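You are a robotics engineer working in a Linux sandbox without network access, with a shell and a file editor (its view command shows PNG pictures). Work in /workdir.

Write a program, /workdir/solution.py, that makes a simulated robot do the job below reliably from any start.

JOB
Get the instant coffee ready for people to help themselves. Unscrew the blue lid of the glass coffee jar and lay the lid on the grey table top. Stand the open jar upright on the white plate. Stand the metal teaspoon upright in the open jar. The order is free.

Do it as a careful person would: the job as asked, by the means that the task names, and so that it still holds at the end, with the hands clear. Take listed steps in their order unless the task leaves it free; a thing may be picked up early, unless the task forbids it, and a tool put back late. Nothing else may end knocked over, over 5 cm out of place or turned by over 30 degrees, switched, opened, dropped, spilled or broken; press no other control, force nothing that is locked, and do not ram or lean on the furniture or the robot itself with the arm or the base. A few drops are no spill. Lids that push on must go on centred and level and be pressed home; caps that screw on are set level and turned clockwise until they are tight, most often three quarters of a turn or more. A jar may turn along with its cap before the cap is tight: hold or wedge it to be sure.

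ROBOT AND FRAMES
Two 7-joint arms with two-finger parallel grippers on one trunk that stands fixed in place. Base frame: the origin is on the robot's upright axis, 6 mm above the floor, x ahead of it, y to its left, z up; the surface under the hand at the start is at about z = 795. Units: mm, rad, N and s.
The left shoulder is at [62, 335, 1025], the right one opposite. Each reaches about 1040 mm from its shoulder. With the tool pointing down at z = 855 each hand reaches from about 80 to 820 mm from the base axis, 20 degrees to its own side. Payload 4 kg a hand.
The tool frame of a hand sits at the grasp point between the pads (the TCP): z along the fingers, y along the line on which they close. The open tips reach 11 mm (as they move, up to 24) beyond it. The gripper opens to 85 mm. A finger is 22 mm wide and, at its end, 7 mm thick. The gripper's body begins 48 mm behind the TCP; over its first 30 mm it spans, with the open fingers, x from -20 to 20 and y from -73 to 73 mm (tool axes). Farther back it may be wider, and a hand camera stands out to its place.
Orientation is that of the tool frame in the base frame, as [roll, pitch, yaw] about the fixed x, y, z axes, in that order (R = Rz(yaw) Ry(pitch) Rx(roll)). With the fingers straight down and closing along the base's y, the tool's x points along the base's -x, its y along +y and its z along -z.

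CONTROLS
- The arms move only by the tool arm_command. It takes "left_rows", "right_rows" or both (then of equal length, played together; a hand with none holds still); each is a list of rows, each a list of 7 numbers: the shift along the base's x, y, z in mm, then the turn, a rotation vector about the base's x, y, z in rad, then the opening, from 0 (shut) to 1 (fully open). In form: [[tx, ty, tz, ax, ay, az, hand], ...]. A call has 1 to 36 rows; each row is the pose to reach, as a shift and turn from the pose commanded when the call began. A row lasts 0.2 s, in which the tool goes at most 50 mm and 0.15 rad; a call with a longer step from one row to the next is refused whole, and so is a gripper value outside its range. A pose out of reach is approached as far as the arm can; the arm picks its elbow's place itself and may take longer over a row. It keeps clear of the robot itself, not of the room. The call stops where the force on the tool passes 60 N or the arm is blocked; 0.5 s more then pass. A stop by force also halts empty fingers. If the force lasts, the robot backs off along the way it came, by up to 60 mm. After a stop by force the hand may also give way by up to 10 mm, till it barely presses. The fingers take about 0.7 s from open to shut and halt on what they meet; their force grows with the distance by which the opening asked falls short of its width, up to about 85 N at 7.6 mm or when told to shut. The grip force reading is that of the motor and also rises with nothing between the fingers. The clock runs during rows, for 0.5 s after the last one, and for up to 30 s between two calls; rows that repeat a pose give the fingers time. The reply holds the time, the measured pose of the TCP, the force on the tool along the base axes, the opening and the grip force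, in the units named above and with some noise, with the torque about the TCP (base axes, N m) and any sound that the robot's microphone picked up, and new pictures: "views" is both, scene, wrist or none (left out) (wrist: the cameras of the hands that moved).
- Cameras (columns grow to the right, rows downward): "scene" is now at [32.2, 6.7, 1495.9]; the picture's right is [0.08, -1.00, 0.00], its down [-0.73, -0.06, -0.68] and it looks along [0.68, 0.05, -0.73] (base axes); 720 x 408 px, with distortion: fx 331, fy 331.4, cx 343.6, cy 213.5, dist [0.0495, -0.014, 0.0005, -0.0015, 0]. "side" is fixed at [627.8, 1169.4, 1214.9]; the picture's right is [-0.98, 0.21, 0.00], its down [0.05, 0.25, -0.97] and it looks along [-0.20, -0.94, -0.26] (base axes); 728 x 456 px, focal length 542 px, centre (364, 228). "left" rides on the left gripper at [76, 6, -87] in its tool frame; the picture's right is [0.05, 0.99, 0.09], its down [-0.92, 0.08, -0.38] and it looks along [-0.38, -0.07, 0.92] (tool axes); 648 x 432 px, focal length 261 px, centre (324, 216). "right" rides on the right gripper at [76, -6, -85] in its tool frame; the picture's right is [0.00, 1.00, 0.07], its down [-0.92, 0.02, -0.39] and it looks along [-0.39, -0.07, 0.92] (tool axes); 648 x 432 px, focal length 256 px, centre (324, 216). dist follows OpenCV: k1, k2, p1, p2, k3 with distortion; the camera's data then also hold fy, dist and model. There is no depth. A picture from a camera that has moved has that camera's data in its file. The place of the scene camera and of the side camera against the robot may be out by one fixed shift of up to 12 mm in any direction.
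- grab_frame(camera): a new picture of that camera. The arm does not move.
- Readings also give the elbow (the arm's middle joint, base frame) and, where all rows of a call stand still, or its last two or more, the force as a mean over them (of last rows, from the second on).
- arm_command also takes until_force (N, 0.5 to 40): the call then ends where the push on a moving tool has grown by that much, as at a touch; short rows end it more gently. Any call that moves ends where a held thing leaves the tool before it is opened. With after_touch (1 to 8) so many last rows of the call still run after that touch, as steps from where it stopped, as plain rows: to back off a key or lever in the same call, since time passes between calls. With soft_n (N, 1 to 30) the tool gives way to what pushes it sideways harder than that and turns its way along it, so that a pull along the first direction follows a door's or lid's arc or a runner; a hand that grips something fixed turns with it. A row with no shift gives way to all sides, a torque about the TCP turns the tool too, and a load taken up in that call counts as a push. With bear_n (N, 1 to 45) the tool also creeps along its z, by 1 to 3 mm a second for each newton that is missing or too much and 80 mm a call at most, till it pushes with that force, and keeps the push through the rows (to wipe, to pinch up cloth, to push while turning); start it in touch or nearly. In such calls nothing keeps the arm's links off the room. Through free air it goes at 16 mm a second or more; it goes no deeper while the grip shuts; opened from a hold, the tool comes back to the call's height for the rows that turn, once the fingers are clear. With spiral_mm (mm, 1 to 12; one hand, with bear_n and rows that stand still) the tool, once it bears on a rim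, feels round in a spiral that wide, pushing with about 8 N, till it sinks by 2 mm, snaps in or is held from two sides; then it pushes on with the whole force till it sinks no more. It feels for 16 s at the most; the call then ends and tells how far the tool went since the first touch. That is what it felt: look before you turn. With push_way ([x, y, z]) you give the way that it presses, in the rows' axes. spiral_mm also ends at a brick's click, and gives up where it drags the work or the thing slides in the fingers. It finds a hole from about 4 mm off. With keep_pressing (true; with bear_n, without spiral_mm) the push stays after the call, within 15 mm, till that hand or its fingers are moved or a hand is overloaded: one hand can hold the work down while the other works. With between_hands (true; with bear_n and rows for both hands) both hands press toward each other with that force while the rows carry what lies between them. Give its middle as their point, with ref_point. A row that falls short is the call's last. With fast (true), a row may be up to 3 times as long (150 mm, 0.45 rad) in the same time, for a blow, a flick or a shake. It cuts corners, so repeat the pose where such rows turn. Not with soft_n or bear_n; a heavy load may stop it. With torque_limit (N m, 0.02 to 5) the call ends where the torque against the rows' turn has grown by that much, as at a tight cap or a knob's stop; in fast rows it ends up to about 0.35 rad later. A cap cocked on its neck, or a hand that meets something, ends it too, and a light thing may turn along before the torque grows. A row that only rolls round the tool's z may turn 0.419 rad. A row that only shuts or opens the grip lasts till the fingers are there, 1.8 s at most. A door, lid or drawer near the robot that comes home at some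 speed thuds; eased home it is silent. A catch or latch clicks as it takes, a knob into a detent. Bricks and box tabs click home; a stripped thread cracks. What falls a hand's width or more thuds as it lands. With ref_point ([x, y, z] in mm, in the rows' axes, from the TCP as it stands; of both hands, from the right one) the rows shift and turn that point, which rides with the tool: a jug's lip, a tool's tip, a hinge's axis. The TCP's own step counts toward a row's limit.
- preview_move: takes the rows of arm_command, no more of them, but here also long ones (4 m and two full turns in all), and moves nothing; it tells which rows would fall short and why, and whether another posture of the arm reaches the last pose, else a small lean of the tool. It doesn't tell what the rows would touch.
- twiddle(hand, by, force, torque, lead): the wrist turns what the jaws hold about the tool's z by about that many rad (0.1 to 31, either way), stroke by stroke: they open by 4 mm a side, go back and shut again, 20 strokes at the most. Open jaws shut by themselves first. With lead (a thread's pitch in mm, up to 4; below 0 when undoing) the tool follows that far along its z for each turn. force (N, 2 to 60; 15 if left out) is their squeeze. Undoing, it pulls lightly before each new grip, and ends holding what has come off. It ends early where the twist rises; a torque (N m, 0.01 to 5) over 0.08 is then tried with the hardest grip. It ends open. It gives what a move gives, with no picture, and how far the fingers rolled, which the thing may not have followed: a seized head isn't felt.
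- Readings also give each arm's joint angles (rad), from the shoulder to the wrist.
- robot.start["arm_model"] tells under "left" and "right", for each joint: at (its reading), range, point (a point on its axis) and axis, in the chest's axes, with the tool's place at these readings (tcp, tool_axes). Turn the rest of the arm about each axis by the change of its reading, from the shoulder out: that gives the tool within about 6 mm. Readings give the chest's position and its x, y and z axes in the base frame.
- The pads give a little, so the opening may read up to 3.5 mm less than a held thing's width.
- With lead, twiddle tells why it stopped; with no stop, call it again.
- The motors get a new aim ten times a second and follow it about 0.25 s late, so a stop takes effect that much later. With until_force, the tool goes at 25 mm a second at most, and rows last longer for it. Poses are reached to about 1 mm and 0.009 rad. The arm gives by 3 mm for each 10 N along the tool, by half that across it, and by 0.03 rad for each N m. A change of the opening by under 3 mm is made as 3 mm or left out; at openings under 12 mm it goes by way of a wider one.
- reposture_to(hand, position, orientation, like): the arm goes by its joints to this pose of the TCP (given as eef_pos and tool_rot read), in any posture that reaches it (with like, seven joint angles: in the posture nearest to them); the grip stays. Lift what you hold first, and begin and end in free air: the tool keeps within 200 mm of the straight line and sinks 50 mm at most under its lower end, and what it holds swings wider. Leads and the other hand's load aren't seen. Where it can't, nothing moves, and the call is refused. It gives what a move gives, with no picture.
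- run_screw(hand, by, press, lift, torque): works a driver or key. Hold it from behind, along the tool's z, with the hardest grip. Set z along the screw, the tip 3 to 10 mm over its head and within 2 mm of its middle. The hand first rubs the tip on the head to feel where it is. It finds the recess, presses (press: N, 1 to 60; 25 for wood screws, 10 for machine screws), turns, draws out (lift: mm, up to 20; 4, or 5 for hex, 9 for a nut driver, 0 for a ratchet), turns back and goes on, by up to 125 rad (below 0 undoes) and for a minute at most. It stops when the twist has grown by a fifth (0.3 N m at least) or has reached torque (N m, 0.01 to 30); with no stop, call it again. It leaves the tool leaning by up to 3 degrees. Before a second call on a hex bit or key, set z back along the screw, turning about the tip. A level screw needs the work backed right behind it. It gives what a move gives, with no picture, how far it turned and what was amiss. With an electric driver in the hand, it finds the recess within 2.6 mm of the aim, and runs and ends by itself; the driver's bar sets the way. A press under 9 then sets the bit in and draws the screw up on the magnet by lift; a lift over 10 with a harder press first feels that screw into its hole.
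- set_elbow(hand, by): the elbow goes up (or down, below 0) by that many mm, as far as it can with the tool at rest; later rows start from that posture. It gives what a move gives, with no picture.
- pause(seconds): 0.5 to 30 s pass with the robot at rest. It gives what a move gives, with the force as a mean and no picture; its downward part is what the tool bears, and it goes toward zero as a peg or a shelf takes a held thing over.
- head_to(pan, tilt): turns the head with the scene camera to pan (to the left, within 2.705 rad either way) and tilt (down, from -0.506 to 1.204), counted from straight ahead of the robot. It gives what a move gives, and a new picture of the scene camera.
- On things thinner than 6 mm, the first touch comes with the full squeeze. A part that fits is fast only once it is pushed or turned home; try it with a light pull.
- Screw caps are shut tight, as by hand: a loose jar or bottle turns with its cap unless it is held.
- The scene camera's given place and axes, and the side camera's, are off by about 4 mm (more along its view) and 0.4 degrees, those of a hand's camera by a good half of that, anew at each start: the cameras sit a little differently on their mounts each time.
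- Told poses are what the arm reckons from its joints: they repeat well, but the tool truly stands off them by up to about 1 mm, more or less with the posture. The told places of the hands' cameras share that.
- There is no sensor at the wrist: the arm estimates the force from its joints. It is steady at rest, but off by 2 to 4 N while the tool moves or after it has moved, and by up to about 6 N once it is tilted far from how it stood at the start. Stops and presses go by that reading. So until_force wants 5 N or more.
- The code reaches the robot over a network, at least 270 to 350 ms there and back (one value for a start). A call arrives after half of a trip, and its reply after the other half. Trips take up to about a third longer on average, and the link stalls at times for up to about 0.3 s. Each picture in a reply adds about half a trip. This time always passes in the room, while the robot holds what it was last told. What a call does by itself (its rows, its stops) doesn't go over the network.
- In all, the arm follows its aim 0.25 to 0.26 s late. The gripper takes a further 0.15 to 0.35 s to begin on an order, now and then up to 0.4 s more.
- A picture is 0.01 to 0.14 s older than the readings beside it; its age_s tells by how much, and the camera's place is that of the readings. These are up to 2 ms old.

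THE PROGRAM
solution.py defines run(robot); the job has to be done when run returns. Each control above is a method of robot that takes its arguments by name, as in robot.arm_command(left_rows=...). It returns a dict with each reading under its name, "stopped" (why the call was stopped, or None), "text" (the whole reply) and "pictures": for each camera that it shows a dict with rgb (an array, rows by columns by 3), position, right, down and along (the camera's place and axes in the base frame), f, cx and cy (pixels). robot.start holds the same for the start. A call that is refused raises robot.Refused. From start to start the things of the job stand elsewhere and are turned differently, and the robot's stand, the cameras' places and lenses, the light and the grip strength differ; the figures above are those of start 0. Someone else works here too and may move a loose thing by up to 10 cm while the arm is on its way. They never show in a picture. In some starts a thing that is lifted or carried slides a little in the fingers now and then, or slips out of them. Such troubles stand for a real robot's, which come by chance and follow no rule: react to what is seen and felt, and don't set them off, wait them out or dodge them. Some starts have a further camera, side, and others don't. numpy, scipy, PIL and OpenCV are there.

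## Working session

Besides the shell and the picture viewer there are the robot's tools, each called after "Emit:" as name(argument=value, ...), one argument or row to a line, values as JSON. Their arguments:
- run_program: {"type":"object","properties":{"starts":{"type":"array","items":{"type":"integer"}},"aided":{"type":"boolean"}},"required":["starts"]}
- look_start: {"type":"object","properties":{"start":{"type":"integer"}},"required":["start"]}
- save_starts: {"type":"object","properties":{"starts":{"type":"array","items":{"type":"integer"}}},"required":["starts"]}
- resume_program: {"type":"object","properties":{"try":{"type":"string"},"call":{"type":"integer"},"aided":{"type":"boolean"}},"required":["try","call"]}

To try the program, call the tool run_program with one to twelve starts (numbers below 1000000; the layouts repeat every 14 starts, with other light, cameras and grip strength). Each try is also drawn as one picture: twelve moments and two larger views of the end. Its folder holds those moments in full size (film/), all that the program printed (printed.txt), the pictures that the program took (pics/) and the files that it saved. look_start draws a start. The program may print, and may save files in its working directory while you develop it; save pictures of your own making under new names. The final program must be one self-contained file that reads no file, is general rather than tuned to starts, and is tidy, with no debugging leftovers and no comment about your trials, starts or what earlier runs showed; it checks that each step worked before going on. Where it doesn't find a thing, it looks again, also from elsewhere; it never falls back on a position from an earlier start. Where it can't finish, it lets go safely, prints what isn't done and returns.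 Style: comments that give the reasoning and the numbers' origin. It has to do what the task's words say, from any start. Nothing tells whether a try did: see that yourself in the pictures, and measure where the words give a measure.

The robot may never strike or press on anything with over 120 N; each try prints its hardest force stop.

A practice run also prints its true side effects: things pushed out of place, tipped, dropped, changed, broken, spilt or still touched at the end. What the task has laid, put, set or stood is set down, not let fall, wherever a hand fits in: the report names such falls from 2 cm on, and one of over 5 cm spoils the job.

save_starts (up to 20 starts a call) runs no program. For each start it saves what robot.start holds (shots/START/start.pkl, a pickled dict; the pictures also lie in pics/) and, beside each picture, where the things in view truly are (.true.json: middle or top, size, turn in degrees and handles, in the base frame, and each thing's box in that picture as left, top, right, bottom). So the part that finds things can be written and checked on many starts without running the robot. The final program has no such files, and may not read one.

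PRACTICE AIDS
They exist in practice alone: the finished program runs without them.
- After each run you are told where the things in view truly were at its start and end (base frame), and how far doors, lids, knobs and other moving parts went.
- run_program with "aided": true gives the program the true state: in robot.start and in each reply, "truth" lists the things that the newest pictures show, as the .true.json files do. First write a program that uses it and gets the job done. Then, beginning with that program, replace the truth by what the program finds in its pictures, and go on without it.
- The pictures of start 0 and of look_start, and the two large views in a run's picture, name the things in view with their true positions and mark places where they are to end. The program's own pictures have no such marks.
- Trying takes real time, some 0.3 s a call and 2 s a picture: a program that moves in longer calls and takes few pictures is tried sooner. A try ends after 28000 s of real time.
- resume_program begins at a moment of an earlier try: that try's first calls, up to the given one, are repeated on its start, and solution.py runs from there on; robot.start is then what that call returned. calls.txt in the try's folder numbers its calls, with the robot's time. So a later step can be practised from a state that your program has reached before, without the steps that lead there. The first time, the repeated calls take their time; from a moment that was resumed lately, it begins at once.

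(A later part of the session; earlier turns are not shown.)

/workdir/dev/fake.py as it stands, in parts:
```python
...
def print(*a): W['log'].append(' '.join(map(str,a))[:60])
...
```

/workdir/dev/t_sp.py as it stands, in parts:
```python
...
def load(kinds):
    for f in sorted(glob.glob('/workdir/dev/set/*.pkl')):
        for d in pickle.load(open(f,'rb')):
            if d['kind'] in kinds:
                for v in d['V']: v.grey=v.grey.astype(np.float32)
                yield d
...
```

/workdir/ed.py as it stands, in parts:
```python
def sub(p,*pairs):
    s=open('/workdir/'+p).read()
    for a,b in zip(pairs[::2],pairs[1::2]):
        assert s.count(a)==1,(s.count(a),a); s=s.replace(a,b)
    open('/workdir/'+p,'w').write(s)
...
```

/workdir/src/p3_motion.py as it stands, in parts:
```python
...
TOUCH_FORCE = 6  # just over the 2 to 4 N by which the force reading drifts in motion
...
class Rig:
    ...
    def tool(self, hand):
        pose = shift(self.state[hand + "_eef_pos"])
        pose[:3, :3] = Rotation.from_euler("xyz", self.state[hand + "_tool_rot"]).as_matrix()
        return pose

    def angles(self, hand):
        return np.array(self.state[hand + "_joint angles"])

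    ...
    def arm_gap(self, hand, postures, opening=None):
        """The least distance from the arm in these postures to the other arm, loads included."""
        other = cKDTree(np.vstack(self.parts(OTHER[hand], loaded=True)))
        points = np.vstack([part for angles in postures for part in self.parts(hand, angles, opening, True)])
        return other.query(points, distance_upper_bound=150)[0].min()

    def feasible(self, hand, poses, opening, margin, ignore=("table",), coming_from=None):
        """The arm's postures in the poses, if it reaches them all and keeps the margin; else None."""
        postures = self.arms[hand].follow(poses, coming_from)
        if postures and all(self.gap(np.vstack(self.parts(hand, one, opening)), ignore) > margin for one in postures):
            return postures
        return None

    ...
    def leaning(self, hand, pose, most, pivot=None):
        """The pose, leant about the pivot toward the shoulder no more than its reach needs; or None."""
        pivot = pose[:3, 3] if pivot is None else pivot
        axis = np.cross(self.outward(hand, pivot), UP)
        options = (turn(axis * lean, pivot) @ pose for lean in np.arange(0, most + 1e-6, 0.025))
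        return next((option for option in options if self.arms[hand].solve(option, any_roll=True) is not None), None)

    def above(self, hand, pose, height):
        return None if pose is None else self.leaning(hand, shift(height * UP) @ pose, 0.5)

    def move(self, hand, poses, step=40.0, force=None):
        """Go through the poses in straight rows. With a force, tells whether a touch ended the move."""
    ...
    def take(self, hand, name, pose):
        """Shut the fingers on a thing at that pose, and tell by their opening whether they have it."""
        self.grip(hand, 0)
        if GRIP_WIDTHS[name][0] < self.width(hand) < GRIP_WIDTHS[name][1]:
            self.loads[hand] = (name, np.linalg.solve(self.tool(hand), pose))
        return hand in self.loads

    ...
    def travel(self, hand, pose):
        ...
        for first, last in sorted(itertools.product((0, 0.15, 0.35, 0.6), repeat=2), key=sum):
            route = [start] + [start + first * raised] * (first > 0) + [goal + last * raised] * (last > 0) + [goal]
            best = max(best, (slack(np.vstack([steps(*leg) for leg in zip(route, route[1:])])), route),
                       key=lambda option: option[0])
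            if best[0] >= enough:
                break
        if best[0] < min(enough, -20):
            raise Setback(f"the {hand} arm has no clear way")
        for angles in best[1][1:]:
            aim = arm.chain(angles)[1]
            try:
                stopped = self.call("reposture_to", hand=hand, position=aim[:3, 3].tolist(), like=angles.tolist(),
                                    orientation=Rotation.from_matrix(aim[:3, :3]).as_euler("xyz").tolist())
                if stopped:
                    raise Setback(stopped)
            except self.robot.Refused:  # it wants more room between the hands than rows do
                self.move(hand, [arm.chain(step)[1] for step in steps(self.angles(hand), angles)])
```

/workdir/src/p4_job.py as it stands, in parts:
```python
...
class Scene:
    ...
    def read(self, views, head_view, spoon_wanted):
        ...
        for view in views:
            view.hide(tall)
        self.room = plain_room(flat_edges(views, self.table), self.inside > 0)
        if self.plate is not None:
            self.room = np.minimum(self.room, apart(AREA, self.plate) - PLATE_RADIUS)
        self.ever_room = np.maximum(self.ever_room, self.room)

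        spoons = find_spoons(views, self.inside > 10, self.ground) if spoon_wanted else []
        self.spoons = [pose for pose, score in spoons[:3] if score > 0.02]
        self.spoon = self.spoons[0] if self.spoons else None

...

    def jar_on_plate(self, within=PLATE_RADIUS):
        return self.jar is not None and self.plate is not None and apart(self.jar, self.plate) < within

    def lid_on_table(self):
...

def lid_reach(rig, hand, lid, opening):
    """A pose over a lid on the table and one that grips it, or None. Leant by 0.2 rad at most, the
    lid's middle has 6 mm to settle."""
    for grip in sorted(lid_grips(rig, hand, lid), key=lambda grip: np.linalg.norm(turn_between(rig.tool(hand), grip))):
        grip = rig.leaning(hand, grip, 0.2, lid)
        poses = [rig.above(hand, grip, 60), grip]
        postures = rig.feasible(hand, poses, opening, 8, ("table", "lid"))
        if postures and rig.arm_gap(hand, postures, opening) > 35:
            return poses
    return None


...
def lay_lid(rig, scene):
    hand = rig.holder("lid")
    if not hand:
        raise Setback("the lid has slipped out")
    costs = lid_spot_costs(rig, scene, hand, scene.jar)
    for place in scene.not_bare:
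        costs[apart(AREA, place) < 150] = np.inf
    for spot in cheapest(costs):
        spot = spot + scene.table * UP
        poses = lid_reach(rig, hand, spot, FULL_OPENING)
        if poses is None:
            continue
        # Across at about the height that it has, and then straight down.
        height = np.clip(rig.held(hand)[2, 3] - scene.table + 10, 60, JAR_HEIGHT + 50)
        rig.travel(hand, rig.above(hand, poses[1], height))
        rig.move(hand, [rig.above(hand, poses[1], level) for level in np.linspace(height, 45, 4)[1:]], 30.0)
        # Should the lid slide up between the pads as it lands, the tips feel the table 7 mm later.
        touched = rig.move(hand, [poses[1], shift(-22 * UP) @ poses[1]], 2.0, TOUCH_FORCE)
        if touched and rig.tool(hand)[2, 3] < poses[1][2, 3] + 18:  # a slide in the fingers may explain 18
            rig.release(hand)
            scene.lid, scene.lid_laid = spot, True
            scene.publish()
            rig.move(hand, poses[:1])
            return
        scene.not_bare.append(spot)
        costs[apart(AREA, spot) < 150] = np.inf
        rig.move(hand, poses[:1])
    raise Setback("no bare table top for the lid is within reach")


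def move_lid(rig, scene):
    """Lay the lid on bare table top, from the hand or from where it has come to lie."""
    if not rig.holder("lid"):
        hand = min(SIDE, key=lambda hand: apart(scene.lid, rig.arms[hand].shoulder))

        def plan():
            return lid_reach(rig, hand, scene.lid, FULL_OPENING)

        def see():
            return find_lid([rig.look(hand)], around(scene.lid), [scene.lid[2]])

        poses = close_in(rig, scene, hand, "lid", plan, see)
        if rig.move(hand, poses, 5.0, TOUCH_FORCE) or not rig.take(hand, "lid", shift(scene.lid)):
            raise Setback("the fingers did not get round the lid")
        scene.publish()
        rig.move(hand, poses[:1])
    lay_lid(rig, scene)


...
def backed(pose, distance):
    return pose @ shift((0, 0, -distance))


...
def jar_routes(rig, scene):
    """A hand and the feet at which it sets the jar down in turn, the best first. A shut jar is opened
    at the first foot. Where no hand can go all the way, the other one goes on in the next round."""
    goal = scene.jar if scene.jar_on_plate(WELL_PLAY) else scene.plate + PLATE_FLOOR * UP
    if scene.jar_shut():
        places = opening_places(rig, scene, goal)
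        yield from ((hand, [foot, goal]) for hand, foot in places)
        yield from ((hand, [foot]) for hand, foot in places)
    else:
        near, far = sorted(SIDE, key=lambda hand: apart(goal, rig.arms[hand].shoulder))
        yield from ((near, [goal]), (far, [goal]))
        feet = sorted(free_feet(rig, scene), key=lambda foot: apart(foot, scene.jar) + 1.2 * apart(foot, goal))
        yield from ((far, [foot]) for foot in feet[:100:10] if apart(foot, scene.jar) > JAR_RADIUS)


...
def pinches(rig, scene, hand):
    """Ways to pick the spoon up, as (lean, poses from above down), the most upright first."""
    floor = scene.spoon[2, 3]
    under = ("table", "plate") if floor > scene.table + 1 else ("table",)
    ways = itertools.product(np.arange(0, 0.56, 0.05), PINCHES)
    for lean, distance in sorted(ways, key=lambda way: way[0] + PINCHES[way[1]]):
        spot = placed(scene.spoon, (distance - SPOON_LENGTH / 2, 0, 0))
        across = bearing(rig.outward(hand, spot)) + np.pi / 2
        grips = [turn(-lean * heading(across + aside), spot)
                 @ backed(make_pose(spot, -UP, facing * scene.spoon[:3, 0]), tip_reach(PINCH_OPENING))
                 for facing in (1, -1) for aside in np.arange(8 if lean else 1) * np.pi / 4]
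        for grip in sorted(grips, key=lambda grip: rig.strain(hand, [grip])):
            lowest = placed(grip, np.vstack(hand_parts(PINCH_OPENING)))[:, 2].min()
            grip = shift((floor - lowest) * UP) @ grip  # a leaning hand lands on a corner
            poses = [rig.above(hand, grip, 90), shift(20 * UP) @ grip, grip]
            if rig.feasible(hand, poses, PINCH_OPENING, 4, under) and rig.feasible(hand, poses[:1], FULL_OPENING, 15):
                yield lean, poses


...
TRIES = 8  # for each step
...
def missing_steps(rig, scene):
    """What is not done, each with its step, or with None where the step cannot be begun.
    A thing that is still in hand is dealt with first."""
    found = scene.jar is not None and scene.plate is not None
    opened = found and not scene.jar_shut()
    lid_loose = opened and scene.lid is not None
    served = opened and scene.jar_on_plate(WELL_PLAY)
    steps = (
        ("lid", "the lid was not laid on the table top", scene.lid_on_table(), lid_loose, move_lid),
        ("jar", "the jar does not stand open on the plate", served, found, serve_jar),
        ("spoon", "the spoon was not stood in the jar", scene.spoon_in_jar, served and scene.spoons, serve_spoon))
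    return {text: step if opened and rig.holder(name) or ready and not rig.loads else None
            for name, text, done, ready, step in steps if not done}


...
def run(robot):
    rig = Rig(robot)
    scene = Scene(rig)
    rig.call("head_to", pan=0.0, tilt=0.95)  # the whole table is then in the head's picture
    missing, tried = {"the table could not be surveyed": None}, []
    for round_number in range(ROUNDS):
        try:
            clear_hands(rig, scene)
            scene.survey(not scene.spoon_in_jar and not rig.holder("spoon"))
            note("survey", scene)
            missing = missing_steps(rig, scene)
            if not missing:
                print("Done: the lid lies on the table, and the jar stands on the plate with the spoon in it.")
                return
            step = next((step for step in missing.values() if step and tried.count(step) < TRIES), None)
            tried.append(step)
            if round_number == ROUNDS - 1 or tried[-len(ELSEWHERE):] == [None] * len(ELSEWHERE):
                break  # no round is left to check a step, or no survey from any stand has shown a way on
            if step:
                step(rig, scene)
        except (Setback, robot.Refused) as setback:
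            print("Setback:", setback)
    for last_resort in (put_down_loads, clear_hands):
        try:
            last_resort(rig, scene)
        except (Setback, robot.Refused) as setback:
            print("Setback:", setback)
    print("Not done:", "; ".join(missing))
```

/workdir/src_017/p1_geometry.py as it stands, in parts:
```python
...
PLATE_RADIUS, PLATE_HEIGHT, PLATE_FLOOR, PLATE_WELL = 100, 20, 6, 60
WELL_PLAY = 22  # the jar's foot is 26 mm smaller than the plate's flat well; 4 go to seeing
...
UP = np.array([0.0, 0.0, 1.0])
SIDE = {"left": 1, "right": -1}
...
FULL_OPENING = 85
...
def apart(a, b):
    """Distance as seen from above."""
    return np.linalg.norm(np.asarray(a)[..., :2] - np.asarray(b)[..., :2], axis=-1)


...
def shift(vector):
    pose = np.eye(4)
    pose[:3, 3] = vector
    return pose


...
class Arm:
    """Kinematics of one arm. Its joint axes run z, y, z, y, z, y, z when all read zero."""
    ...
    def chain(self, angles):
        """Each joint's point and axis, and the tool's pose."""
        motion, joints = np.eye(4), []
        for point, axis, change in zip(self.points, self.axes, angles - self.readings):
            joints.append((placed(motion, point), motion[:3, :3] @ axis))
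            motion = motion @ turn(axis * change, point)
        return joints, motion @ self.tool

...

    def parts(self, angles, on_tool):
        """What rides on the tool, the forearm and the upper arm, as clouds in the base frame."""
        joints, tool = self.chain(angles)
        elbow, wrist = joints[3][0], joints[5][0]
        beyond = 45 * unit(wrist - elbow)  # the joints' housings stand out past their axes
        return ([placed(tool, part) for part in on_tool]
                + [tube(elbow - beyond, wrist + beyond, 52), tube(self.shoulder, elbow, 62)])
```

```bash
cd /workdir && cat > dev/t_tr4.py <<'E'
exec(open('/workdir/dev/off.py').read())
np.set_printoptions(precision=2)
def dev(A,a,g):
    J=np.array([A.chain(q)[1][:3,3] for q in np.linspace(a,g,41)]); w=J[-1]-J[0]; s=np.clip((J-J[0])@w/max(w@w,1),0,1)
    return np.linalg.norm(J-J[0]-s[:,None]*w,axis=1).max(), min(J[0,2],J[-1,2])-J[:,2].min()
n=0
for f in sorted(glob.glob('/workdir/runs/0*/rec.pkl')):
    name=f.split('/')[-2]
    if not name.startswith(sys.argv[1]): continue
    rec=pickle.load(open(f,'rb')); st=rec[0][2]
    if 'arm_model' not in st: continue
    W={int(l.split()[0][1:]):l.split()[2] for l in open(f[:-7]+'log.txt') if l[0]=='#'}
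    arms={h:Arm(st,h) for h in SIDE}; prev=st
    for i,(c,k,o) in enumerate(rec):
        if not isinstance(o,dict): print(name,i,'REFUSED',o[:100]); continue
        if c=='reposture_to':
            h=k['hand']; A=arms[h]; a,b,g=[np.array(x) for x in (prev[h+'_joint angles'],o[h+'_joint angles'],k['like'])]
            d,s=dev(A,a,g); n+=1
            if a[5]*g[5]<0 or d>140 or s>30 or np.abs(b-g).max()>.15: print(name[-7:],i,W[i][-24:-7],a[[0,1,3,4,5,6]],g[[0,1,3,4,5,6]],'dev%.0f sink%.0f dt%.1f err%.2f'%(d,s,o['time_s']-prev['time_s'],np.abs(b-g).max()),'F'*int(a[5]*g[5]<0))
        if 'left_eef_pos' in o: prev=o
print(n)
E
python dev/t_tr4.py 019
```

```text
start34 3 clear_hands [0.61 0.17 1.31 0.01 1.67 2.48] [-0.4  -0.02  1.52 -0.2   1.18  0.44] dev47 sink0 dt7.0 err0.28 
start34 21 erve_jar/take_jar [-0.27 -0.02  1.53 -0.2   1.18  0.43] [ 0.02  1.01  1.83  1.05 -1.24 -0.27] dev261 sink0 dt25.4 err0.05 F
start34 23 clear_hands [-0.01  1.01  1.83  1.07 -1.2  -0.25] [-0.4  -0.02  1.52 -0.2   1.18  0.44] dev262 sink0 dt8.7 err0.02 F
start34 36 survey [ 0.17  0.35  1.15  0.08  1.   -0.16] [-0.4  -0.02  1.52 -0.2   1.18  0.44] dev28 sink0 dt4.1 err0.15 
start34 41 erve_jar/take_jar [-0.25 -0.02  1.53 -0.2   1.18  0.43] [ 0.05  1.01  1.82  1.05 -1.23 -0.27] dev262 sink0 dt20.5 err0.04 F
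start34 73 clear_hands [-0.5   0.68  1.76  1.33 -1.4  -0.37] [-0.4  -0.02  1.52 -0.2   1.18  0.44] dev272 sink0 dt9.8 err0.06 F
start34 86 survey [ 0.18  0.35  1.15  0.09  0.99 -0.17] [-0.4  -0.02  1.52 -0.2   1.18  0.44] dev28 sink0 dt4.1 err0.15 
start35 2 clear_hands [-0.62  0.18  1.29  0.17  1.77  2.71] [-0.4  -0.02  1.52 -0.2   1.18  0.44] dev36 sink21 dt7.8 err0.35 
start35 21 erve_jar/take_jar [-0.26 -0.02  1.53 -0.19  1.18  0.43] [-0.12  1.03  1.83  1.44 -1.35 -0.28] dev293 sink1 dt22.1 err0.03 F
019_start35 35 REFUSED it found no way there; nothing moved
start35 51 clear_hands [-0.32  1.01  1.9   1.17 -1.3  -0.22] [-0.4  -0.02  1.52 -0.2   1.18  0.44] dev264 sink0 dt8.4 err0.27 F
start35 65 survey [ 0.18  0.35  1.15  0.09  1.   -0.17] [-0.4  -0.02  1.52 -0.2   1.18  0.44] dev28 sink0 dt2.8 err0.15 
start35 78 _spoon/pass_spoon [ 0.04  0.79  1.11 -0.01  1.25  0.1 ] [ 0.21  0.61  1.79 -1.09  0.91 -0.98] dev20 sink16 dt2.9 err0.93 
start36 2 clear_hands [0.68 0.22 1.29 0.   1.63 2.44] [-0.4  -0.02  1.52 -0.2   1.18  0.44] dev52 sink0 dt7.0 err0.28 
start36 3 clear_hands [ 1.85 -0.56  1.52  0.55  1.78  2.61] [-0.4  -0.02  1.52 -0.2   1.18  0.44] dev81 sink0 dt7.3 err0.17 
start36 21 erve_jar/take_jar [-0.26 -0.02  1.53 -0.2   1.18  0.43] [-0.42  0.86  2.05  1.09 -1.36 -0.08] dev243 sink4 dt24.3 err0.03 F
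start36 53 clear_hands [-0.15  1.04  1.81  1.28 -1.21 -0.24] [-0.4  -0.02  1.52 -0.2   1.18  0.44] dev278 sink0 dt8.0 err0.03 F
start36 91 clear_hands [ 0.16  0.65  1.81 -1.15  0.92  2.24] [-0.4  -0.02  1.52 -0.2   1.18  0.44] dev56 sink0 dt6.3 err0.16 
start36 132 survey [ 0.18  0.35  1.16  0.09  0.99 -0.17] [-0.4  -0.02  1.52 -0.2   1.18  0.44] dev28 sink0 dt4.0 err0.15 
start36 147 clear_hands [ 0.15  0.65  1.81 -1.15  0.92  2.25] [-0.4  -0.02  1.52 -0.2   1.18  0.44] dev56 sink0 dt6.3 err0.18 
start36 188 survey [ 0.18  0.35  1.16  0.09  0.99 -0.17] [-0.4  -0.02  1.52 -0.2   1.18  0.44] dev28 sink0 dt4.1 err0.15 
start36 244 survey [ 0.18  0.35  1.15  0.09  1.   -0.17] [-0.4  -0.02  1.52 -0.2   1.18  0.44] dev28 sink0 dt4.1 err0.15 
start36 245 survey [ 0.17  0.35  1.15  0.09  1.   -0.17] [-0.4  -0.02  1.52 -0.2   1.18  0.44] dev28 sink0 dt2.8 err0.15 
start37 2 clear_hands [0.47 0.1  1.29 0.01 1.75 2.54] [-0.4  -0.02  1.52 -0.2   1.18  0.44] dev44 sink7 dt7.3 err0.37 
start37 21 erve_jar/take_jar [-0.27 -0.02  1.52 -0.2   1.18  0.43] [-0.06  1.05  1.79  1.42 -1.34 -0.3 ] dev299 sink0 dt24.7 err0.03 F
start37 50 clear_hands [-0.64  0.7   1.84  1.58 -1.54 -0.25] [-0.4  -0.02  1.52 -0.2   1.18  0.44] dev303 sink0 dt10.6 err0.07 F
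start38 2 clear_hands [ 0.71  0.18  1.23 -0.01  1.73  2.5 ] [-0.4  -0.02  1.52 -0.2   1.18  0.44] dev49 sink2 dt7.2 err0.30 
start38 3 clear_hands [-0.24  0.24  1.31  0.17  1.66  2.61] [-0.4  -0.02  1.52 -0.2   1.18  0.44] dev30 sink3 dt7.3 err0.19 
start38 21 erve_jar/take_jar [-0.27 -0.02  1.53 -0.21  1.18  0.44] [-0.33  1.04  1.77  1.42 -1.34 -0.33] dev291 sink0 dt22.7 err0.01 F
start38 52 clear_hands [ 0.42  1.05  1.79  0.21 -1.07  0.09] [-0.4  -0.02  1.52 -0.2   1.18  0.44] dev206 sink0 dt7.6 err0.05 F
start38 66 survey [ 0.18  0.35  1.15  0.09  1.   -0.16] [-0.4  -0.02  1.52 -0.2   1.18  0.44] dev28 sink0 dt2.8 err0.15 
019_start38 80 REFUSED it found no way there; nothing moved
start38 89 _spoon/pass_spoon [-0.87  0.84  2.17  0.42  0.18  0.88] [-0.4  -0.02  1.52 -0.2   1.18  0.44] dev151 sink61 dt4.8 err0.10 
start39 3 clear_hands [0.65 0.2  1.3  0.01 1.64 2.46] [-0.4  -0.02  1.52 -0.2   1.18  0.44] dev50 sink0 dt6.8 err0.33 
start39 21 erve_jar/take_jar [-0.27 -0.02  1.53 -0.2   1.18  0.43] [-0.23  1.05  1.75  1.41 -1.33 -0.34] dev292 sink0 dt24.4 err0.03 F
start39 43 o_plate/carry_jar [ 1.05  0.48  1.82 -0.    0.84  2.01] [-0.4  -0.02  1.52 -0.2   1.18  0.44] dev118 sink0 dt5.6 err0.17 
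start39 53 clear_hands [-0.86  0.69  1.82  1.62 -1.57 -0.29] [-0.4  -0.02  1.52 -0.2   1.18  0.44] dev286 sink0 dt9.4 err0.09 F
start39 67 survey [ 0.18  0.35  1.15  0.09  1.   -0.17] [-0.4  -0.02  1.52 -0.2   1.18  0.44] dev28 sink0 dt2.8 err0.15 
start39 83 clear_hands [ 0.25  0.61  1.77 -1.07  0.87 -1.01] [-0.4  -0.02  1.52 -0.2   1.18  0.44] dev60 sink0 dt5.1 err0.15 
start39 143 survey [ 0.17  0.35  1.15  0.08  1.   -0.16] [-0.4  -0.02  1.52 -0.2   1.18  0.44] dev28 sink0 dt3.9 err0.15 
start40 3 clear_hands [-0.59  0.19  1.42  0.17  1.63  2.68] [-0.4  -0.02  1.52 -0.2   1.18  0.44] dev32 sink6 dt7.4 err0.33 
start40 21 erve_jar/take_jar [-0.26 -0.02  1.52 -0.2   1.18  0.43] [ 0.07  1.05  1.81  1.04 -1.25 -0.24] dev266 sink0 dt25.0 err0.05 F
start40 23 clear_hands [ 0.04  1.05  1.82  1.05 -1.22 -0.21] [-0.4  -0.02  1.52 -0.2   1.18  0.44] dev267 sink0 dt8.6 err0.07 F
start40 41 erve_jar/take_jar [-0.26 -0.02  1.53 -0.2   1.18  0.43] [ 0.09  1.05  1.82  1.04 -1.25 -0.24] dev268 sink0 dt20.7 err0.04 F
start40 43 clear_hands [ 0.06  1.05  1.83  1.04 -1.23 -0.21] [-0.4  -0.02  1.52 -0.2   1.18  0.44] dev268 sink0 dt8.5 err0.10 F
start40 61 erve_jar/take_jar [-0.26 -0.02  1.53 -0.21  1.18  0.44] [ 0.09  1.05  1.82  1.04 -1.25 -0.24] dev268 sink0 dt20.6 err0.04 F
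start40 93 clear_hands [-0.33  1.03  1.8   1.05 -1.29 -0.31] [-0.4  -0.02  1.52 -0.2   1.18  0.44] dev252 sink0 dt8.2 err0.10 F
start40 130 spoon/stand_spoon [ 0.36  0.57  1.78 -1.12  0.63  0.41] [ 0.07  0.65  0.46 -0.01  1.53  0.01] dev80 sink0 dt3.4 err0.46 
start40 147 survey [ 0.18  0.35  1.15  0.09  1.   -0.17] [-0.4  -0.02  1.52 -0.2   1.18  0.44] dev28 sink0 dt3.8 err0.15 
start41 3 clear_hands [-0.33  0.23  1.33  0.18  1.66  2.61] [-0.4  -0.02  1.52 -0.2   1.18  0.44] dev31 sink5 dt7.3 err0.22 
start41 21 erve_jar/take_jar [-0.27 -0.02  1.53 -0.2   1.17  0.43] [ 0.01  1.03  1.8   1.24 -1.28 -0.3 ] dev281 sink0 dt27.1 err0.05 F
start41 23 clear_hands [-0.02  1.03  1.8   1.25 -1.25 -0.29] [-0.4  -0.02  1.52 -0.2   1.18  0.44] dev283 sink0 dt8.9 err0.02 F
start41 41 erve_jar/take_jar [-0.27 -0.02  1.53 -0.2   1.18  0.43] [ 0.14  1.01  1.86  1.05 -1.25 -0.24] dev269 sink0 dt20.5 err0.04 F
019_start41 58 REFUSED it found no way there; nothing moved
start41 73 clear_hands [ 0.77  0.69  0.91 -0.02  0.92  0.08] [-0.4  -0.02  1.52 -0.2   1.18  0.44] dev124 sink0 dt4.2 err0.18 
start41 75 clear_hands [-0.59  0.69  1.8   1.38 -1.49 -0.35] [-0.4  -0.02  1.52 -0.2   1.18  0.44] dev276 sink0 dt8.8 err0.02 F
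start41 131 _spoon/pass_spoon [0.14 0.67 1.34 0.27 0.99 1.23] [ 0.13  0.77  1.62 -1.07  1.21 -0.96] dev64 sink51 dt8.6 err0.00 
start42 2 clear_hands [ 2.13 -0.4   1.42  0.4   1.78  2.44] [-0.4  -0.02  1.52 -0.2   1.18  0.44] dev46 sink0 dt7.5 err0.16 
start42 21 erve_jar/take_jar [-0.26 -0.02  1.53 -0.19  1.18  0.43] [-0.21  1.03  1.84  1.25 -1.3  -0.26] dev273 sink0 dt24.6 err0.04 F
start42 72 clear_hands [-0.31  1.04  1.93  1.61 -1.39 -0.17] [-0.4  -0.37  1.52 -0.2   1.18  0.44] dev349 sink1 dt9.6 err0.02 F
start42 87 survey [ 0.18  0.35  1.15  0.08  1.   -0.17] [-0.4  -0.02  1.52 -0.2   1.18  0.44] dev28 sink0 dt3.0 err0.15 
start42 116 erve_jar/take_jar [-0.68  0.06  1.44 -0.35  1.27  0.79] [-0.41  0.85  2.1   1.58 -1.4  -0.04] dev289 sink20 dt18.6 err0.03 F
start42 133 clear_hands [-0.69  0.69  1.85  1.46 -1.4  -0.25] [-0.4  -0.02  1.52 -0.2   1.18  0.44] dev275 sink0 dt8.8 err0.15 F
start42 161 _spoon/pass_spoon [0.39 0.96 0.76 0.03 1.42 1.18] [ 0.22  0.62  1.81 -1.12  0.89 -0.95] dev22 sink15 dt2.6 err1.90 
start42 201 _spoon/pass_spoon [ 0.11  0.48  1.77 -0.98  1.1  -1.04] [-0.4  -0.02  1.52 -0.2   1.18  0.44] dev35 sink0 dt5.2 err0.15 
start43 2 clear_hands [-1.06  0.38  1.3   0.4   1.91  2.51] [-0.4  -0.02  1.52 -0.2   1.18  0.44] dev79 sink49 dt7.2 err0.27 
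start43 3 clear_hands [0.63 0.17 1.31 0.01 1.66 2.48] [-0.4  -0.02  1.52 -0.2   1.18  0.44] dev48 sink0 dt6.9 err0.34 
start43 16 survey [ 0.18  0.35  1.15  0.09  1.   -0.17] [-0.4  -0.02  1.52 -0.2   1.18  0.44] dev28 sink0 dt4.1 err0.15 
start43 21 erve_jar/take_jar [-0.25 -0.02  1.53 -0.2   1.18  0.43] [-0.56  1.01  1.87  1.84 -1.46 -0.25] dev317 sink12 dt25.8 err0.03 F
019_start43 53 REFUSED it found no way there; nothing moved
694
```

```bash
cd /workdir && cp -r src src_020 && PYTHONPATH=. python - <<'E'
from ed import *
sub('src/p1_geometry.py',
'''    def parts(self, angles, on_tool):
        """What rides on the tool,''',
'''    def stages(self, start, end):
        """Postures on the even way from one to another, the last being the end. A reposture keeps the
        tool within 200 mm of the straight line and 50 mm under its ends, by a detour if need be. Between
        these postures the even way takes about half of that, so the arm needs no detour."""
        postures = np.linspace(start, end, 13)
        places = np.array([self.chain(angles)[1][:3, 3] for angles in postures])
        bulge = np.linalg.norm(places - np.linspace(places[0], places[-1], 13), axis=1).max()
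        if bulge < 100 and places[:, 2].min() > places[[0, -1], 2].min() - 25:
            return [end]
        stop = max(postures[4:9], key=lambda angles: abs(angles[5]))  # not with a straight wrist
        return self.stages(start, stop) + self.stages(stop, end)

    def parts(self, angles, on_tool):
        """What rides on the tool,''')
sub('src/p3_motion.py',
'''        for angles in best[1][1:]:
''','''        for angles in [angles for leg in zip(best[1], best[1][1:]) for angles in arm.stages(*leg)]:
''')
sub('src/p4_job.py',
'''    def jar_on_plate(self, within=PLATE_RADIUS):
        return self.jar is not None and self.plate is not None and apart(self.jar, self.plate) < within
''','''    def on_plate(self, foot, within=PLATE_RADIUS):
        return self.plate is not None and apart(foot, self.plate) < within
''',
'''scene.jar if scene.jar_on_plate(WELL_PLAY) else''','''scene.jar if scene.on_plate(scene.jar, WELL_PLAY) else''',
'''def lid_reach(rig, hand, lid, opening):
    """A pose over a lid on the table and one that grips it, or None. Leant by 0.2 rad at most, the
    lid's middle has 6 mm to settle."""
''','''def lid_reach(rig, scene, hand, lid):
    """A pose over a lying lid and one that grips it, or None. Leant by 0.2 rad at most, the
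    lid's middle has 6 mm to settle."""
    under = ("table", "lid", "plate") if scene.on_plate(lid) else ("table", "lid")
''',
'''        postures = rig.feasible(hand, poses, opening, 8, ("table", "lid"))
        if postures and rig.arm_gap(hand, postures, opening) > 35:''',
'''        postures = rig.feasible(hand, poses, FULL_OPENING, 8, under)
        if postures and rig.arm_gap(hand, postures, FULL_OPENING) > 35:''',
'''lid_reach(rig, hand, spot, FULL_OPENING)''','''lid_reach(rig, scene, hand, spot)''',
'''        hand = min(SIDE, key=lambda hand: apart(scene.lid, rig.arms[hand].shoulder))

        def plan():
            return lid_reach(rig, hand, scene.lid, FULL_OPENING)
''','''        near, far = sorted(SIDE, key=lambda hand: apart(scene.lid, rig.arms[hand].shoulder))
        hand = near if lid_reach(rig, scene, near, scene.lid) else far

        def plan():
            return lid_reach(rig, scene, hand, scene.lid)
''',
'''        if rig.move(hand, poses, 5.0, TOUCH_FORCE) or not rig.take(hand, "lid", shift(scene.lid)):
''','''        rig.move(hand, poses, 5.0, TOUCH_FORCE)  # the plate's rim may stop a finger up to 10 mm short
        if rig.tool(hand)[2, 3] > poses[1][2, 3] + 10 or not rig.take(hand, "lid", shift(scene.lid)):
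''',
'''poses = [rig.above(hand, grip, 90), shift(20 * UP) @ grip, grip]''','''poses = [rig.leaning(hand, backed(grip, 90), 0.5), shift(20 * UP) @ grip, grip]''',
'''spoons[:3] if''','''spoons[:4] if''',
'''    served = opened and scene.jar_on_plate(WELL_PLAY)
''','''    plate_free = found and not (lid_loose and scene.on_plate(scene.lid))
    served = opened and scene.on_plate(scene.jar, WELL_PLAY)
''',
'''served, found, serve_jar)''','''served, plate_free, serve_jar)''',
'''            step = next((step for step in missing.values() if step and tried.count(step) < TRIES), None)
''','''            ready = [step for step in missing.values() if step and tried.count(step) < TRIES]
            step = min(ready, key=tried.count, default=None)
''')
E
grep -n "jar_on_plate" src/*.py dev/*.py; ./mk.sh; cat dev/off.py; timeout 550 python dev/fake.py "range(0,14)" v | cut -c1-200 | head -20
```

```text
import pickle,glob,time,sys,os
for f in sorted(glob.glob('/workdir/src/p[0-9]*.py')): exec(compile(open(f).read(),f,'exec'))
np.set_printoptions(precision=1,suppress=True,linewidth=200)
def survey_data(s,use=(0,1,2)):
    st=pickle.load(open(f'/workdir/shots/{s}/start.pkl','rb')); arms={h:Arm(st,h) for h in SIDE}
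    sh=[pickle.load(open(f,'rb')) for f in sorted(glob.glob(f'/workdir/runs/011_start{s}/shot*.pkl'))]
    th={t['name']:t for r in sh for t in r['truth']}
    P=[(400,340,1200,12),(520,140,1200,16),(640,340,1180,25)]; V=[]; err={}
    def tool(h,i): x,y,z,t=P[i]; t=np.radians(t); return make_pose((x,SIDE[h]*y,z),(np.sin(t),0,-np.cos(t)),np.array([1.,0,0]))
    def cam(c): return make_pose(c['position'],c['along'],np.array(c['right']))
    def real(h,c):
        T=shift(st[h+'_eef_pos']); T[:3,:3]=Rotation.from_euler('xyz',st[h+'_tool_rot']).as_matrix()
        return cam(c)@np.linalg.inv(cam(st['pictures'][h]))@T
    for j,h in enumerate(SIDE):
        err[h]=camera_error([(sh[2*i+j]['pictures'][h],real(h,sh[2*i+j]['pictures'][h])) for i in use])
    for i in use:
        scr=[p for h in SIDE for p in arms[h].parts(arms[h].solve(tool(h,i)),hand_parts(85))]
        for j,h in enumerate(SIDE):
            c=sh[2*i+j]['pictures'][h]; V.append(View(c,[p for k,p in enumerate(scr) if k not in(11*j+7,11*j+8)],tool(h,i)[:3,:3]@err[h]))
    return V,View(sh[6]['pictures']['scene'],scr),th,err

VERB=False
def _f(x):
    if isinstance(x,(float,np.floating)): return '%.2f'%x
    if isinstance(x,(list,tuple)): return '('+' '.join(map(_f,x))+')'
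    return str(x)
def note(*a):
    if VERB: print('   note',*map(_f,a))
def tfoot(t): return np.array(t['centre'][:2]+[t['foot_top_z'][0]])
0 J[227.4  43.7] P[ 249.2 -151.2] S[380.2 109.2]@13 M[237.6 470.6] n61 2s H=l az-2.2 ['plate', 'plate'] | A=l lean0.00 beta0 | Done
1 J[ 724.1 -196.1] P[751.3 247.1] S[ 738.6 -289.1]@33 M[ 730.7 -506.3] n62 4s H=l az-1.1 ['[610.  20.]', 'plate'] | A=r lean0.00 beta0 | Done
2 J[ 649.3 -156.5] P[625.3 128.6] S[ 558. -182.]@-92 M[ 649.  -433.6] n60 2s H=r az1.0 ['plate', 'plate'] | A=r lean0.00 beta0 | Done
3 J[ 687.7 -141.8] P[729.1 172.5] S[ 704.9 -302. ]@-125 M[ 661. -569.] n62 3s H=l az-1.1 ['stay', 'plate'] | A=r lean0.00 beta0 | Done
4 J[591.6 124.8] P[623.2 347.2] S[ 623.2 -175.8]@-44 M[ 656. -376.] n68 3s H=l az-1.2 ['[530. 120.]', 'plate'] | A=r lean0.00 beta0 | Done
5 J[606.6  37.7] P[672.8 377.8] S[ 784.2 -207.7]@-1 M[ 703.7 -378.4] n68 3s H=l az-1.2 ['[570.  80.]', 'plate'] | A=r lean0.05 beta0 | Done
6 J[691.5 147.2] P[694.5 358.5] S[ 726.6 -238.2]@33 M[ 636.1 -410.8] n67 4s H=l az-1.0 ['[550. 100.]', 'plate'] | A=r lean0.00 beta0 | Done
7 J[ 605.2 -216.7] P[683.3 265.8] S[ 692.9 -193.9]@-96 M[ 706.6 -489.1] n59 2s H=r az1.0 ['plate', 'plate'] | A=r lean0.00 beta0 | Done
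8 J[ 606.  -293.9] P[662.1  94.2] S[ 572.9 -110.3]@-71 M[ 696.4 -490.3] n60 2s H=r az1.0 ['plate', 'plate'] | A=r lean0.00 beta0 | Done
9 J[321.8  36.1] P[ 272.4 -181.2] S[425.6 263.4]@22 M[361.  478.5] n61 2s H=l az-1.9 ['plate', 'plate'] | A=l lean0.00 beta0 | Done
10 J[ 756.4 -260.9] P[705.4 285.5] S[ 672.6 -214.4]@-140 M[ 728.  -450.6] n76 7s H=r az0.6 ['[670. 120.]'] | H=l az-1.0 ['plate'] | A=r lean0.00 beta0 | Done
11 J[384.7 -56.1] P[ 422.5 -268.3] S[448.4 203.6]@115 M[439.4 529.4] n58 2s H=l az-1.8 ['plate', 'plate'] | A=l lean0.00 beta0 | Done
12 J[ 386.5 -112. ] P[ 363.2 -405. ] S[280.5 228.2]@103 M[198.4 435.4] n60 2s H=l az-1.8 ['plate', 'plate'] | A=l lean0.15 beta0 | Done
13 J[722.6 -57.7] P[615.1 252.7] S[ 738.6 -390.4]@176 M[ 779.9 -556. ] n58 2s H=r az1.0 ['plate', 'plate'] | A=r lean0.00 beta0 | Done
```

Emit:
run_program(
  starts=[34,40,41,21,25,29,35,38],
  aided=true,
)

```text
start 34: the program ran to its end; ended at 372 s after 127 calls; force stops 0; side effects: none; picture: runs/021_start34/film.png
truly, at the start (base frame, mm): coffee jar middle [743.0, -47.0, 889.0], turned -55.0 degrees; sorting table top top [529.0, 14.0, 808.0], turned -93.0 degrees; side plate middle [748.0, 311.0, 817.0], turned -140.0 degrees; teaspoon middle [665.0, -260.0, 815.0], turned -125.0 degrees; requisition form middle [415.0, 150.0, 808.0], its own corners [[290.0, 274.0, 808.0], [264.0, 59.0, 808.0], [541.0, 26.0, 808.0], [567.0, 241.0, 808.0]], 100% lying open; original contract middle [405.0, -110.0, 809.0], turned -94.0 degrees
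truly, at the end (base frame, mm): coffee jar middle [751.0, 310.0, 895.0], turned -37.0 degrees; sorting table top top [529.0, 14.0, 808.0], turned -93.0 degrees; side plate middle [748.0, 311.0, 817.0], turned -140.0 degrees; teaspoon middle [755.0, 303.0, 900.0], turned -11.0 degrees; mug middle [657.0, -447.0, 855.0], turned -36.0 degrees; blank paper block middle [386.0, -443.0, 822.0], turned -93.0 degrees; circular middle [429.0, 420.0, 808.0], its own corners [[289.0, 527.0, 808.0], [290.0, 311.0, 808.0], [569.0, 312.0, 808.0], [568.0, 528.0, 808.0]], 100% lying open
Done: the lid lies on the table, and the jar stands on the plate with the spoon in it.
calls 127 real 846 cpu 33

start 40: the program ran to its end; ended at 350 s after 127 calls; force stops 0; side effects: none; picture: runs/021_start40/film.png
truly, at the start (base frame, mm): coffee jar middle [724.0, -82.0, 877.0], turned -116.0 degrees; sorting table top top [610.0, -96.0, 796.0], turned -97.0 degrees; side plate middle [804.0, 267.0, 806.0], turned 74.0 degrees; teaspoon middle [770.0, -281.0, 803.0], turned 128.0 degrees; original contract middle [508.0, -266.0, 798.0], turned -118.0 degrees; lid middle [724.0, -82.0, 950.0], turned -72.0 degrees; requisition form middle [507.0, 47.0, 796.0], its own corners [[391.0, 180.0, 796.0], [349.0, -32.0, 796.0], [623.0, -85.0, 796.0], [665.0, 127.0, 796.0]], 100% lying open
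truly, at the end (base frame, mm): coffee jar middle [806.0, 272.0, 883.0], turned -83.0 degrees; sorting table top top [610.0, -96.0, 796.0], turned -97.0 degrees; side plate middle [804.0, 267.0, 806.0], turned 74.0 degrees; teaspoon middle [807.0, 268.0, 889.0], turned -20.0 degrees; blank paper block middle [418.0, -545.0, 811.0], turned -98.0 degrees; circular middle [540.0, 315.0, 796.0], its own corners [[408.0, 433.0, 796.0], [393.0, 217.0, 796.0], [672.0, 198.0, 796.0], [687.0, 413.0, 796.0]], 100% lying open; original contract middle [508.0, -266.0, 798.0], turned -118.0 degrees; mug middle [713.0, -593.0, 843.0], turned -46.0 degrees
Done: the lid lies on the table, and the jar stands on the plate with the spoon in it.
calls 127 real 830 cpu 33

start 41: the program ran to its end; ended at 367 s after 131 calls; force stops 0; side effects: none; picture: runs/021_start41/film.png
truly, at the start (base frame, mm): coffee jar middle [684.0, -80.0, 883.0], turned -60.0 degrees; sorting table top top [513.0, 0.0, 801.0], turned -94.0 degrees; side plate middle [717.0, 375.0, 811.0], turned 169.0 degrees; teaspoon middle [603.0, -205.0, 808.0], turned 82.0 degrees; lid middle [684.0, -80.0, 955.0], turned -46.0 degrees; requisition form middle [404.0, 139.0, 802.0], its own corners [[282.0, 266.0, 802.0], [250.0, 53.0, 802.0], [526.0, 12.0, 802.0], [558.0, 225.0, 802.0]], 100% lying open; original contract middle [422.0, -108.0, 803.0], turned -95.0 degrees; circular middle [425.0, 408.0, 802.0], its own corners [[288.0, 520.0, 802.0], [283.0, 304.0, 802.0], [562.0, 297.0, 802.0], [567.0, 512.0, 802.0]], 100% lying open; blank paper block middle [380.0, -446.0, 816.0], turned -101.0 degrees
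truly, at the end (base frame, mm): coffee jar middle [717.0, 377.0, 889.0], turned -32.0 degrees; sorting table top top [513.0, 0.0, 801.0], turned -94.0 degrees; side plate middle [717.0, 375.0, 811.0], turned 169.0 degrees; teaspoon middle [720.0, 372.0, 894.0], turned -81.0 degrees; blank paper block middle [380.0, -446.0, 816.0], turned -101.0 degrees; circular middle [425.0, 408.0, 802.0], its own corners [[288.0, 520.0, 802.0], [283.0, 304.0, 802.0], [562.0, 297.0, 802.0], [567.0, 512.0, 802.0]], 100% lying open; mug middle [717.0, -366.0, 849.0], turned -90.0 degrees
Done: the lid lies on the table, and the jar stands on the plate with the spoon in it.
calls 131 real 897 cpu 33

start 21: the program ran to its end; ended at 504 s after 183 calls; force stops 0; side effects: none; picture: runs/021_start21/film.png
truly, at the start (base frame, mm): coffee jar middle [638.0, -32.0, 882.0], turned -80.0 degrees; sorting table top top [543.0, -26.0, 800.0], turned -89.0 degrees; side plate middle [746.0, 177.0, 810.0], turned 36.0 degrees; teaspoon middle [661.0, -301.0, 807.0], turned 8.0 degrees; lid middle [638.0, -32.0, 954.0], turned -39.0 degrees; original contract middle [427.0, -230.0, 802.0], turned -87.0 degrees; requisition form middle [421.0, 102.0, 800.0], its own corners [[288.0, 217.0, 800.0], [276.0, 2.0, 800.0], [555.0, -13.0, 800.0], [566.0, 203.0, 800.0]], 100% lying open; circular middle [417.0, 372.0, 800.0], its own corners [[270.0, 470.0, 800.0], [285.0, 255.0, 800.0], [563.0, 274.0, 800.0], [548.0, 490.0, 800.0]], 100% lying open; blank paper block middle [426.0, -491.0, 815.0], turned -98.0 degrees
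truly, at the end (base frame, mm): coffee jar middle [749.0, 174.0, 888.0], turned -55.0 degrees; sorting table top top [543.0, -26.0, 800.0], turned -89.0 degrees; side plate middle [746.0, 177.0, 810.0], turned 36.0 degrees; teaspoon middle [756.0, 163.0, 890.0], turned -58.0 degrees; blank paper block middle [426.0, -491.0, 815.0], turned -98.0 degrees; circular middle [417.0, 372.0, 800.0], its own corners [[270.0, 470.0, 800.0], [285.0, 255.0, 800.0], [563.0, 274.0, 800.0], [548.0, 490.0, 800.0]], 100% lying open; mug middle [712.0, -493.0, 848.0], turned -148.0 degrees
Setback: the spoon is not where it was
Setback: stopped (right hand): the held thing left the tool; the commanded pose is now the measured one
Setback: the spoon is not where it was
Setback: the spoon is not where it was
Setback: the spoon was not picked up
Setback: the spoon is not where it was
Done: the lid lies on the table, and the jar stands on the plate with the spoon in it.
calls 183 real 1132 cpu 57

start 25: the program ran to its end; ended at 373 s after 133 calls; force stops 0; side effects: none; picture: runs/021_start25/film.png
truly, at the start (base frame, mm): coffee jar middle [713.0, 47.0, 878.0], turned -147.0 degrees; sorting table top top [492.0, 92.0, 796.0], turned -85.0 degrees; side plate middle [627.0, 460.0, 806.0], turned -12.0 degrees; teaspoon middle [762.0, -126.0, 803.0], turned -53.0 degrees; requisition form middle [361.0, 210.0, 797.0], its own corners [[219.0, 315.0, 797.0], [224.0, 99.0, 797.0], [503.0, 106.0, 797.0], [498.0, 322.0, 797.0]], 100% lying open; original contract middle [494.0, -38.0, 798.0], turned -79.0 degrees; lid middle [713.0, 47.0, 950.0], turned -128.0 degrees; blank paper block middle [515.0, -310.0, 811.0], turned -78.0 degrees; circular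 middle [335.0, 479.0, 797.0], its own corners [[182.0, 566.0, 797.0], [213.0, 352.0, 797.0], [489.0, 393.0, 797.0], [458.0, 606.0, 797.0]], 100% lying open
truly, at the end (base frame, mm): coffee jar middle [628.0, 460.0, 884.0], turned -113.0 degrees; sorting table top top [492.0, 92.0, 796.0], turned -85.0 degrees; side plate middle [627.0, 460.0, 806.0], turned -12.0 degrees; teaspoon middle [629.0, 452.0, 890.0], turned -43.0 degrees; blank paper block middle [515.0, -310.0, 811.0], turned -78.0 degrees; circular middle [335.0, 479.0, 797.0], its own corners [[182.0, 566.0, 797.0], [213.0, 352.0, 797.0], [489.0, 393.0, 797.0], [458.0, 606.0, 797.0]], 100% lying open
Done: the lid lies on the table, and the jar stands on the plate with the spoon in it.
calls 133 real 851 cpu 32

start 29: the program ran to its end; ended at 899 s after 343 calls; force stops 0; side effects: none; picture: runs/021_start29/film.png
truly, at the start (base frame, mm): coffee jar middle [573.0, 147.0, 885.0], turned -58.0 degrees; sorting table top top [462.0, -41.0, 803.0], turned -89.0 degrees; side plate middle [636.0, 339.0, 813.0], turned 102.0 degrees; teaspoon middle [623.0, -104.0, 810.0], turned -3.0 degrees; lid middle [572.0, 147.0, 957.0], turned -58.0 degrees; circular middle [337.0, 358.0, 803.0], its own corners [[191.0, 456.0, 803.0], [205.0, 241.0, 803.0], [483.0, 259.0, 803.0], [470.0, 474.0, 803.0]], 100% lying open; original contract middle [393.0, -192.0, 805.0], turned -87.0 degrees; requisition form middle [340.0, 88.0, 803.0], its own corners [[207.0, 203.0, 803.0], [195.0, -12.0, 804.0], [473.0, -28.0, 803.0], [486.0, 187.0, 803.0]], 100% lying open
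truly, at the end (base frame, mm): coffee jar middle [641.0, 339.0, 891.0], turned -40.0 degrees; sorting table top top [462.0, -41.0, 803.0], turned -89.0 degrees; side plate middle [636.0, 339.0, 813.0], turned 102.0 degrees; teaspoon middle [586.0, -33.0, 810.0], turned -18.0 degrees; blank paper block middle [366.0, -436.0, 818.0], turned -84.0 degrees; mug middle [715.0, -423.0, 851.0], turned -64.0 degrees; circular middle [337.0, 358.0, 803.0], its own corners [[191.0, 456.0, 803.0], [205.0, 241.0, 803.0], [483.0, 259.0, 803.0], [470.0, 474.0, 803.0]], 100% lying open
Setback: the fingers missed the spoon
Setback: no hand can get at the spoon
Setback: the spoon is not where it was
Setback: the spoon is not where it was
Setback: the spoon is not where it was
Setback: the spoon was not picked up
Setback: no hand can get at the spoon
Setback: the spoon is not where it was
Setback: the spoon is not where it was
Setback: the spoon is not where it was
Setback: the spoon was not picked up
Setback: no hand can get at the spoon
Setback: the spoon is not where it was
Setback: the spoon is not where it was
Setback: the spoon is not where it was
Setback: the spoon was not picked up
Setback: no hand can get at the spoon
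Setback: the fingers missed the spoon
Setback: no hand can get at the spoon
Setback: the spoon is not where it was
Setback: the spoon is not where it was
Setback: the spoon is not where it was
Setback: the spoon was not picked up
Setback: no hand can get at the spoon
Setback: the spoon is not where it was
Setback: the spoon is not where it was
Setback: the spoon is not where it was
Setback: the spoon was not picked up
Setback: no hand can get at the spoon
Setback: the spoon is not where it was
Setback: the spoon is not where it was
Setback: the fingers did not find the table beside the spoon
Not done: the spoon was not stood in the jar
calls 343 real 1894 cpu 157

start 35: the program ran to its end; ended at 469 s after 179 calls; force stops 0; side effects: none; picture: runs/021_start35/film.png
truly, at the start (base frame, mm): coffee jar middle [638.0, -32.0, 882.0], turned -80.0 degrees; sorting table top top [543.0, -26.0, 800.0], turned -89.0 degrees; side plate middle [746.0, 177.0, 810.0], turned 36.0 degrees; teaspoon middle [661.0, -301.0, 807.0], turned 8.0 degrees; lid middle [638.0, -32.0, 954.0], turned -39.0 degrees; requisition form middle [421.0, 102.0, 800.0], its own corners [[288.0, 217.0, 800.0], [276.0, 2.0, 800.0], [555.0, -13.0, 800.0], [566.0, 203.0, 800.0]], 100% lying open; original contract middle [427.0, -230.0, 802.0], turned -87.0 degrees; circular middle [417.0, 372.0, 800.0], its own corners [[270.0, 470.0, 800.0], [285.0, 255.0, 800.0], [563.0, 274.0, 800.0], [548.0, 490.0, 800.0]], 100% lying open
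truly, at the end (base frame, mm): coffee jar middle [747.0, 176.0, 888.0], turned -55.0 degrees; sorting table top top [543.0, -26.0, 800.0], turned -89.0 degrees; side plate middle [746.0, 177.0, 810.0], turned 36.0 degrees; teaspoon middle [748.0, 167.0, 890.0], turned -36.0 degrees; blank paper block middle [426.0, -491.0, 815.0], turned -98.0 degrees; circular middle [417.0, 372.0, 800.0], its own corners [[270.0, 470.0, 800.0], [285.0, 255.0, 800.0], [563.0, 274.0, 800.0], [548.0, 490.0, 800.0]], 100% lying open; mug middle [712.0, -493.0, 848.0], turned -148.0 degrees
Setback: stopped in row 5 (right hand): the held thing left the tool; the commanded pose is now the measured one
Setback: stopped in row 5 (right hand): the held thing left the tool; the commanded pose is now the measured one
Done: the lid lies on the table, and the jar stands on the plate with the spoon in it.
calls 179 real 1019 cpu 49

start 38: the program ran to its end; ended at 418 s after 157 calls; force stops 0; side effects: none; picture: runs/021_start38/film.png
truly, at the start (base frame, mm): coffee jar middle [724.0, -105.0, 881.0], turned 75.0 degrees; sorting table top top [621.0, -125.0, 800.0], turned -85.0 degrees; side plate middle [751.0, 166.0, 809.0], turned 43.0 degrees; teaspoon middle [849.0, -149.0, 807.0], turned -95.0 degrees; lid middle [724.0, -105.0, 953.0], turned 75.0 degrees; requisition form middle [490.0, -7.0, 800.0], its own corners [[348.0, 98.0, 800.0], [353.0, -118.0, 800.0], [632.0, -111.0, 800.0], [627.0, 104.0, 800.0]], 100% lying open; original contract middle [608.0, -311.0, 801.0], turned -90.0 degrees; circular middle [465.0, 262.0, 800.0], its own corners [[312.0, 349.0, 800.0], [343.0, 135.0, 800.0], [619.0, 175.0, 800.0], [588.0, 389.0, 800.0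]], 100% lying open
truly, at the end (base frame, mm): coffee jar middle [750.0, 165.0, 887.0], turned 57.0 degrees; sorting table top top [621.0, -125.0, 800.0], turned -85.0 degrees; side plate middle [751.0, 166.0, 809.0], turned 43.0 degrees; teaspoon middle [752.0, 160.0, 893.0], turned -20.0 degrees; blank paper block middle [594.0, -572.0, 814.0], turned -94.0 degrees; lid middle [659.0, 324.0, 812.0], turned 40.0 degrees; original contract middle [608.0, -311.0, 801.0], turned -90.0 degrees; circular middle [465.0, 262.0, 800.0], its own corners [[312.0, 349.0, 800.0], [343.0, 135.0, 800.0], [619.0, 175.0, 800.0], [588.0, 389.0, 800.0]], 100% lying open
Setback: the fingers missed the spoon
Setback: the spoon is not where it was
Done: the lid lies on the table, and the jar stands on the plate with the spoon in it.
calls 157 real 950 cpu 42
```

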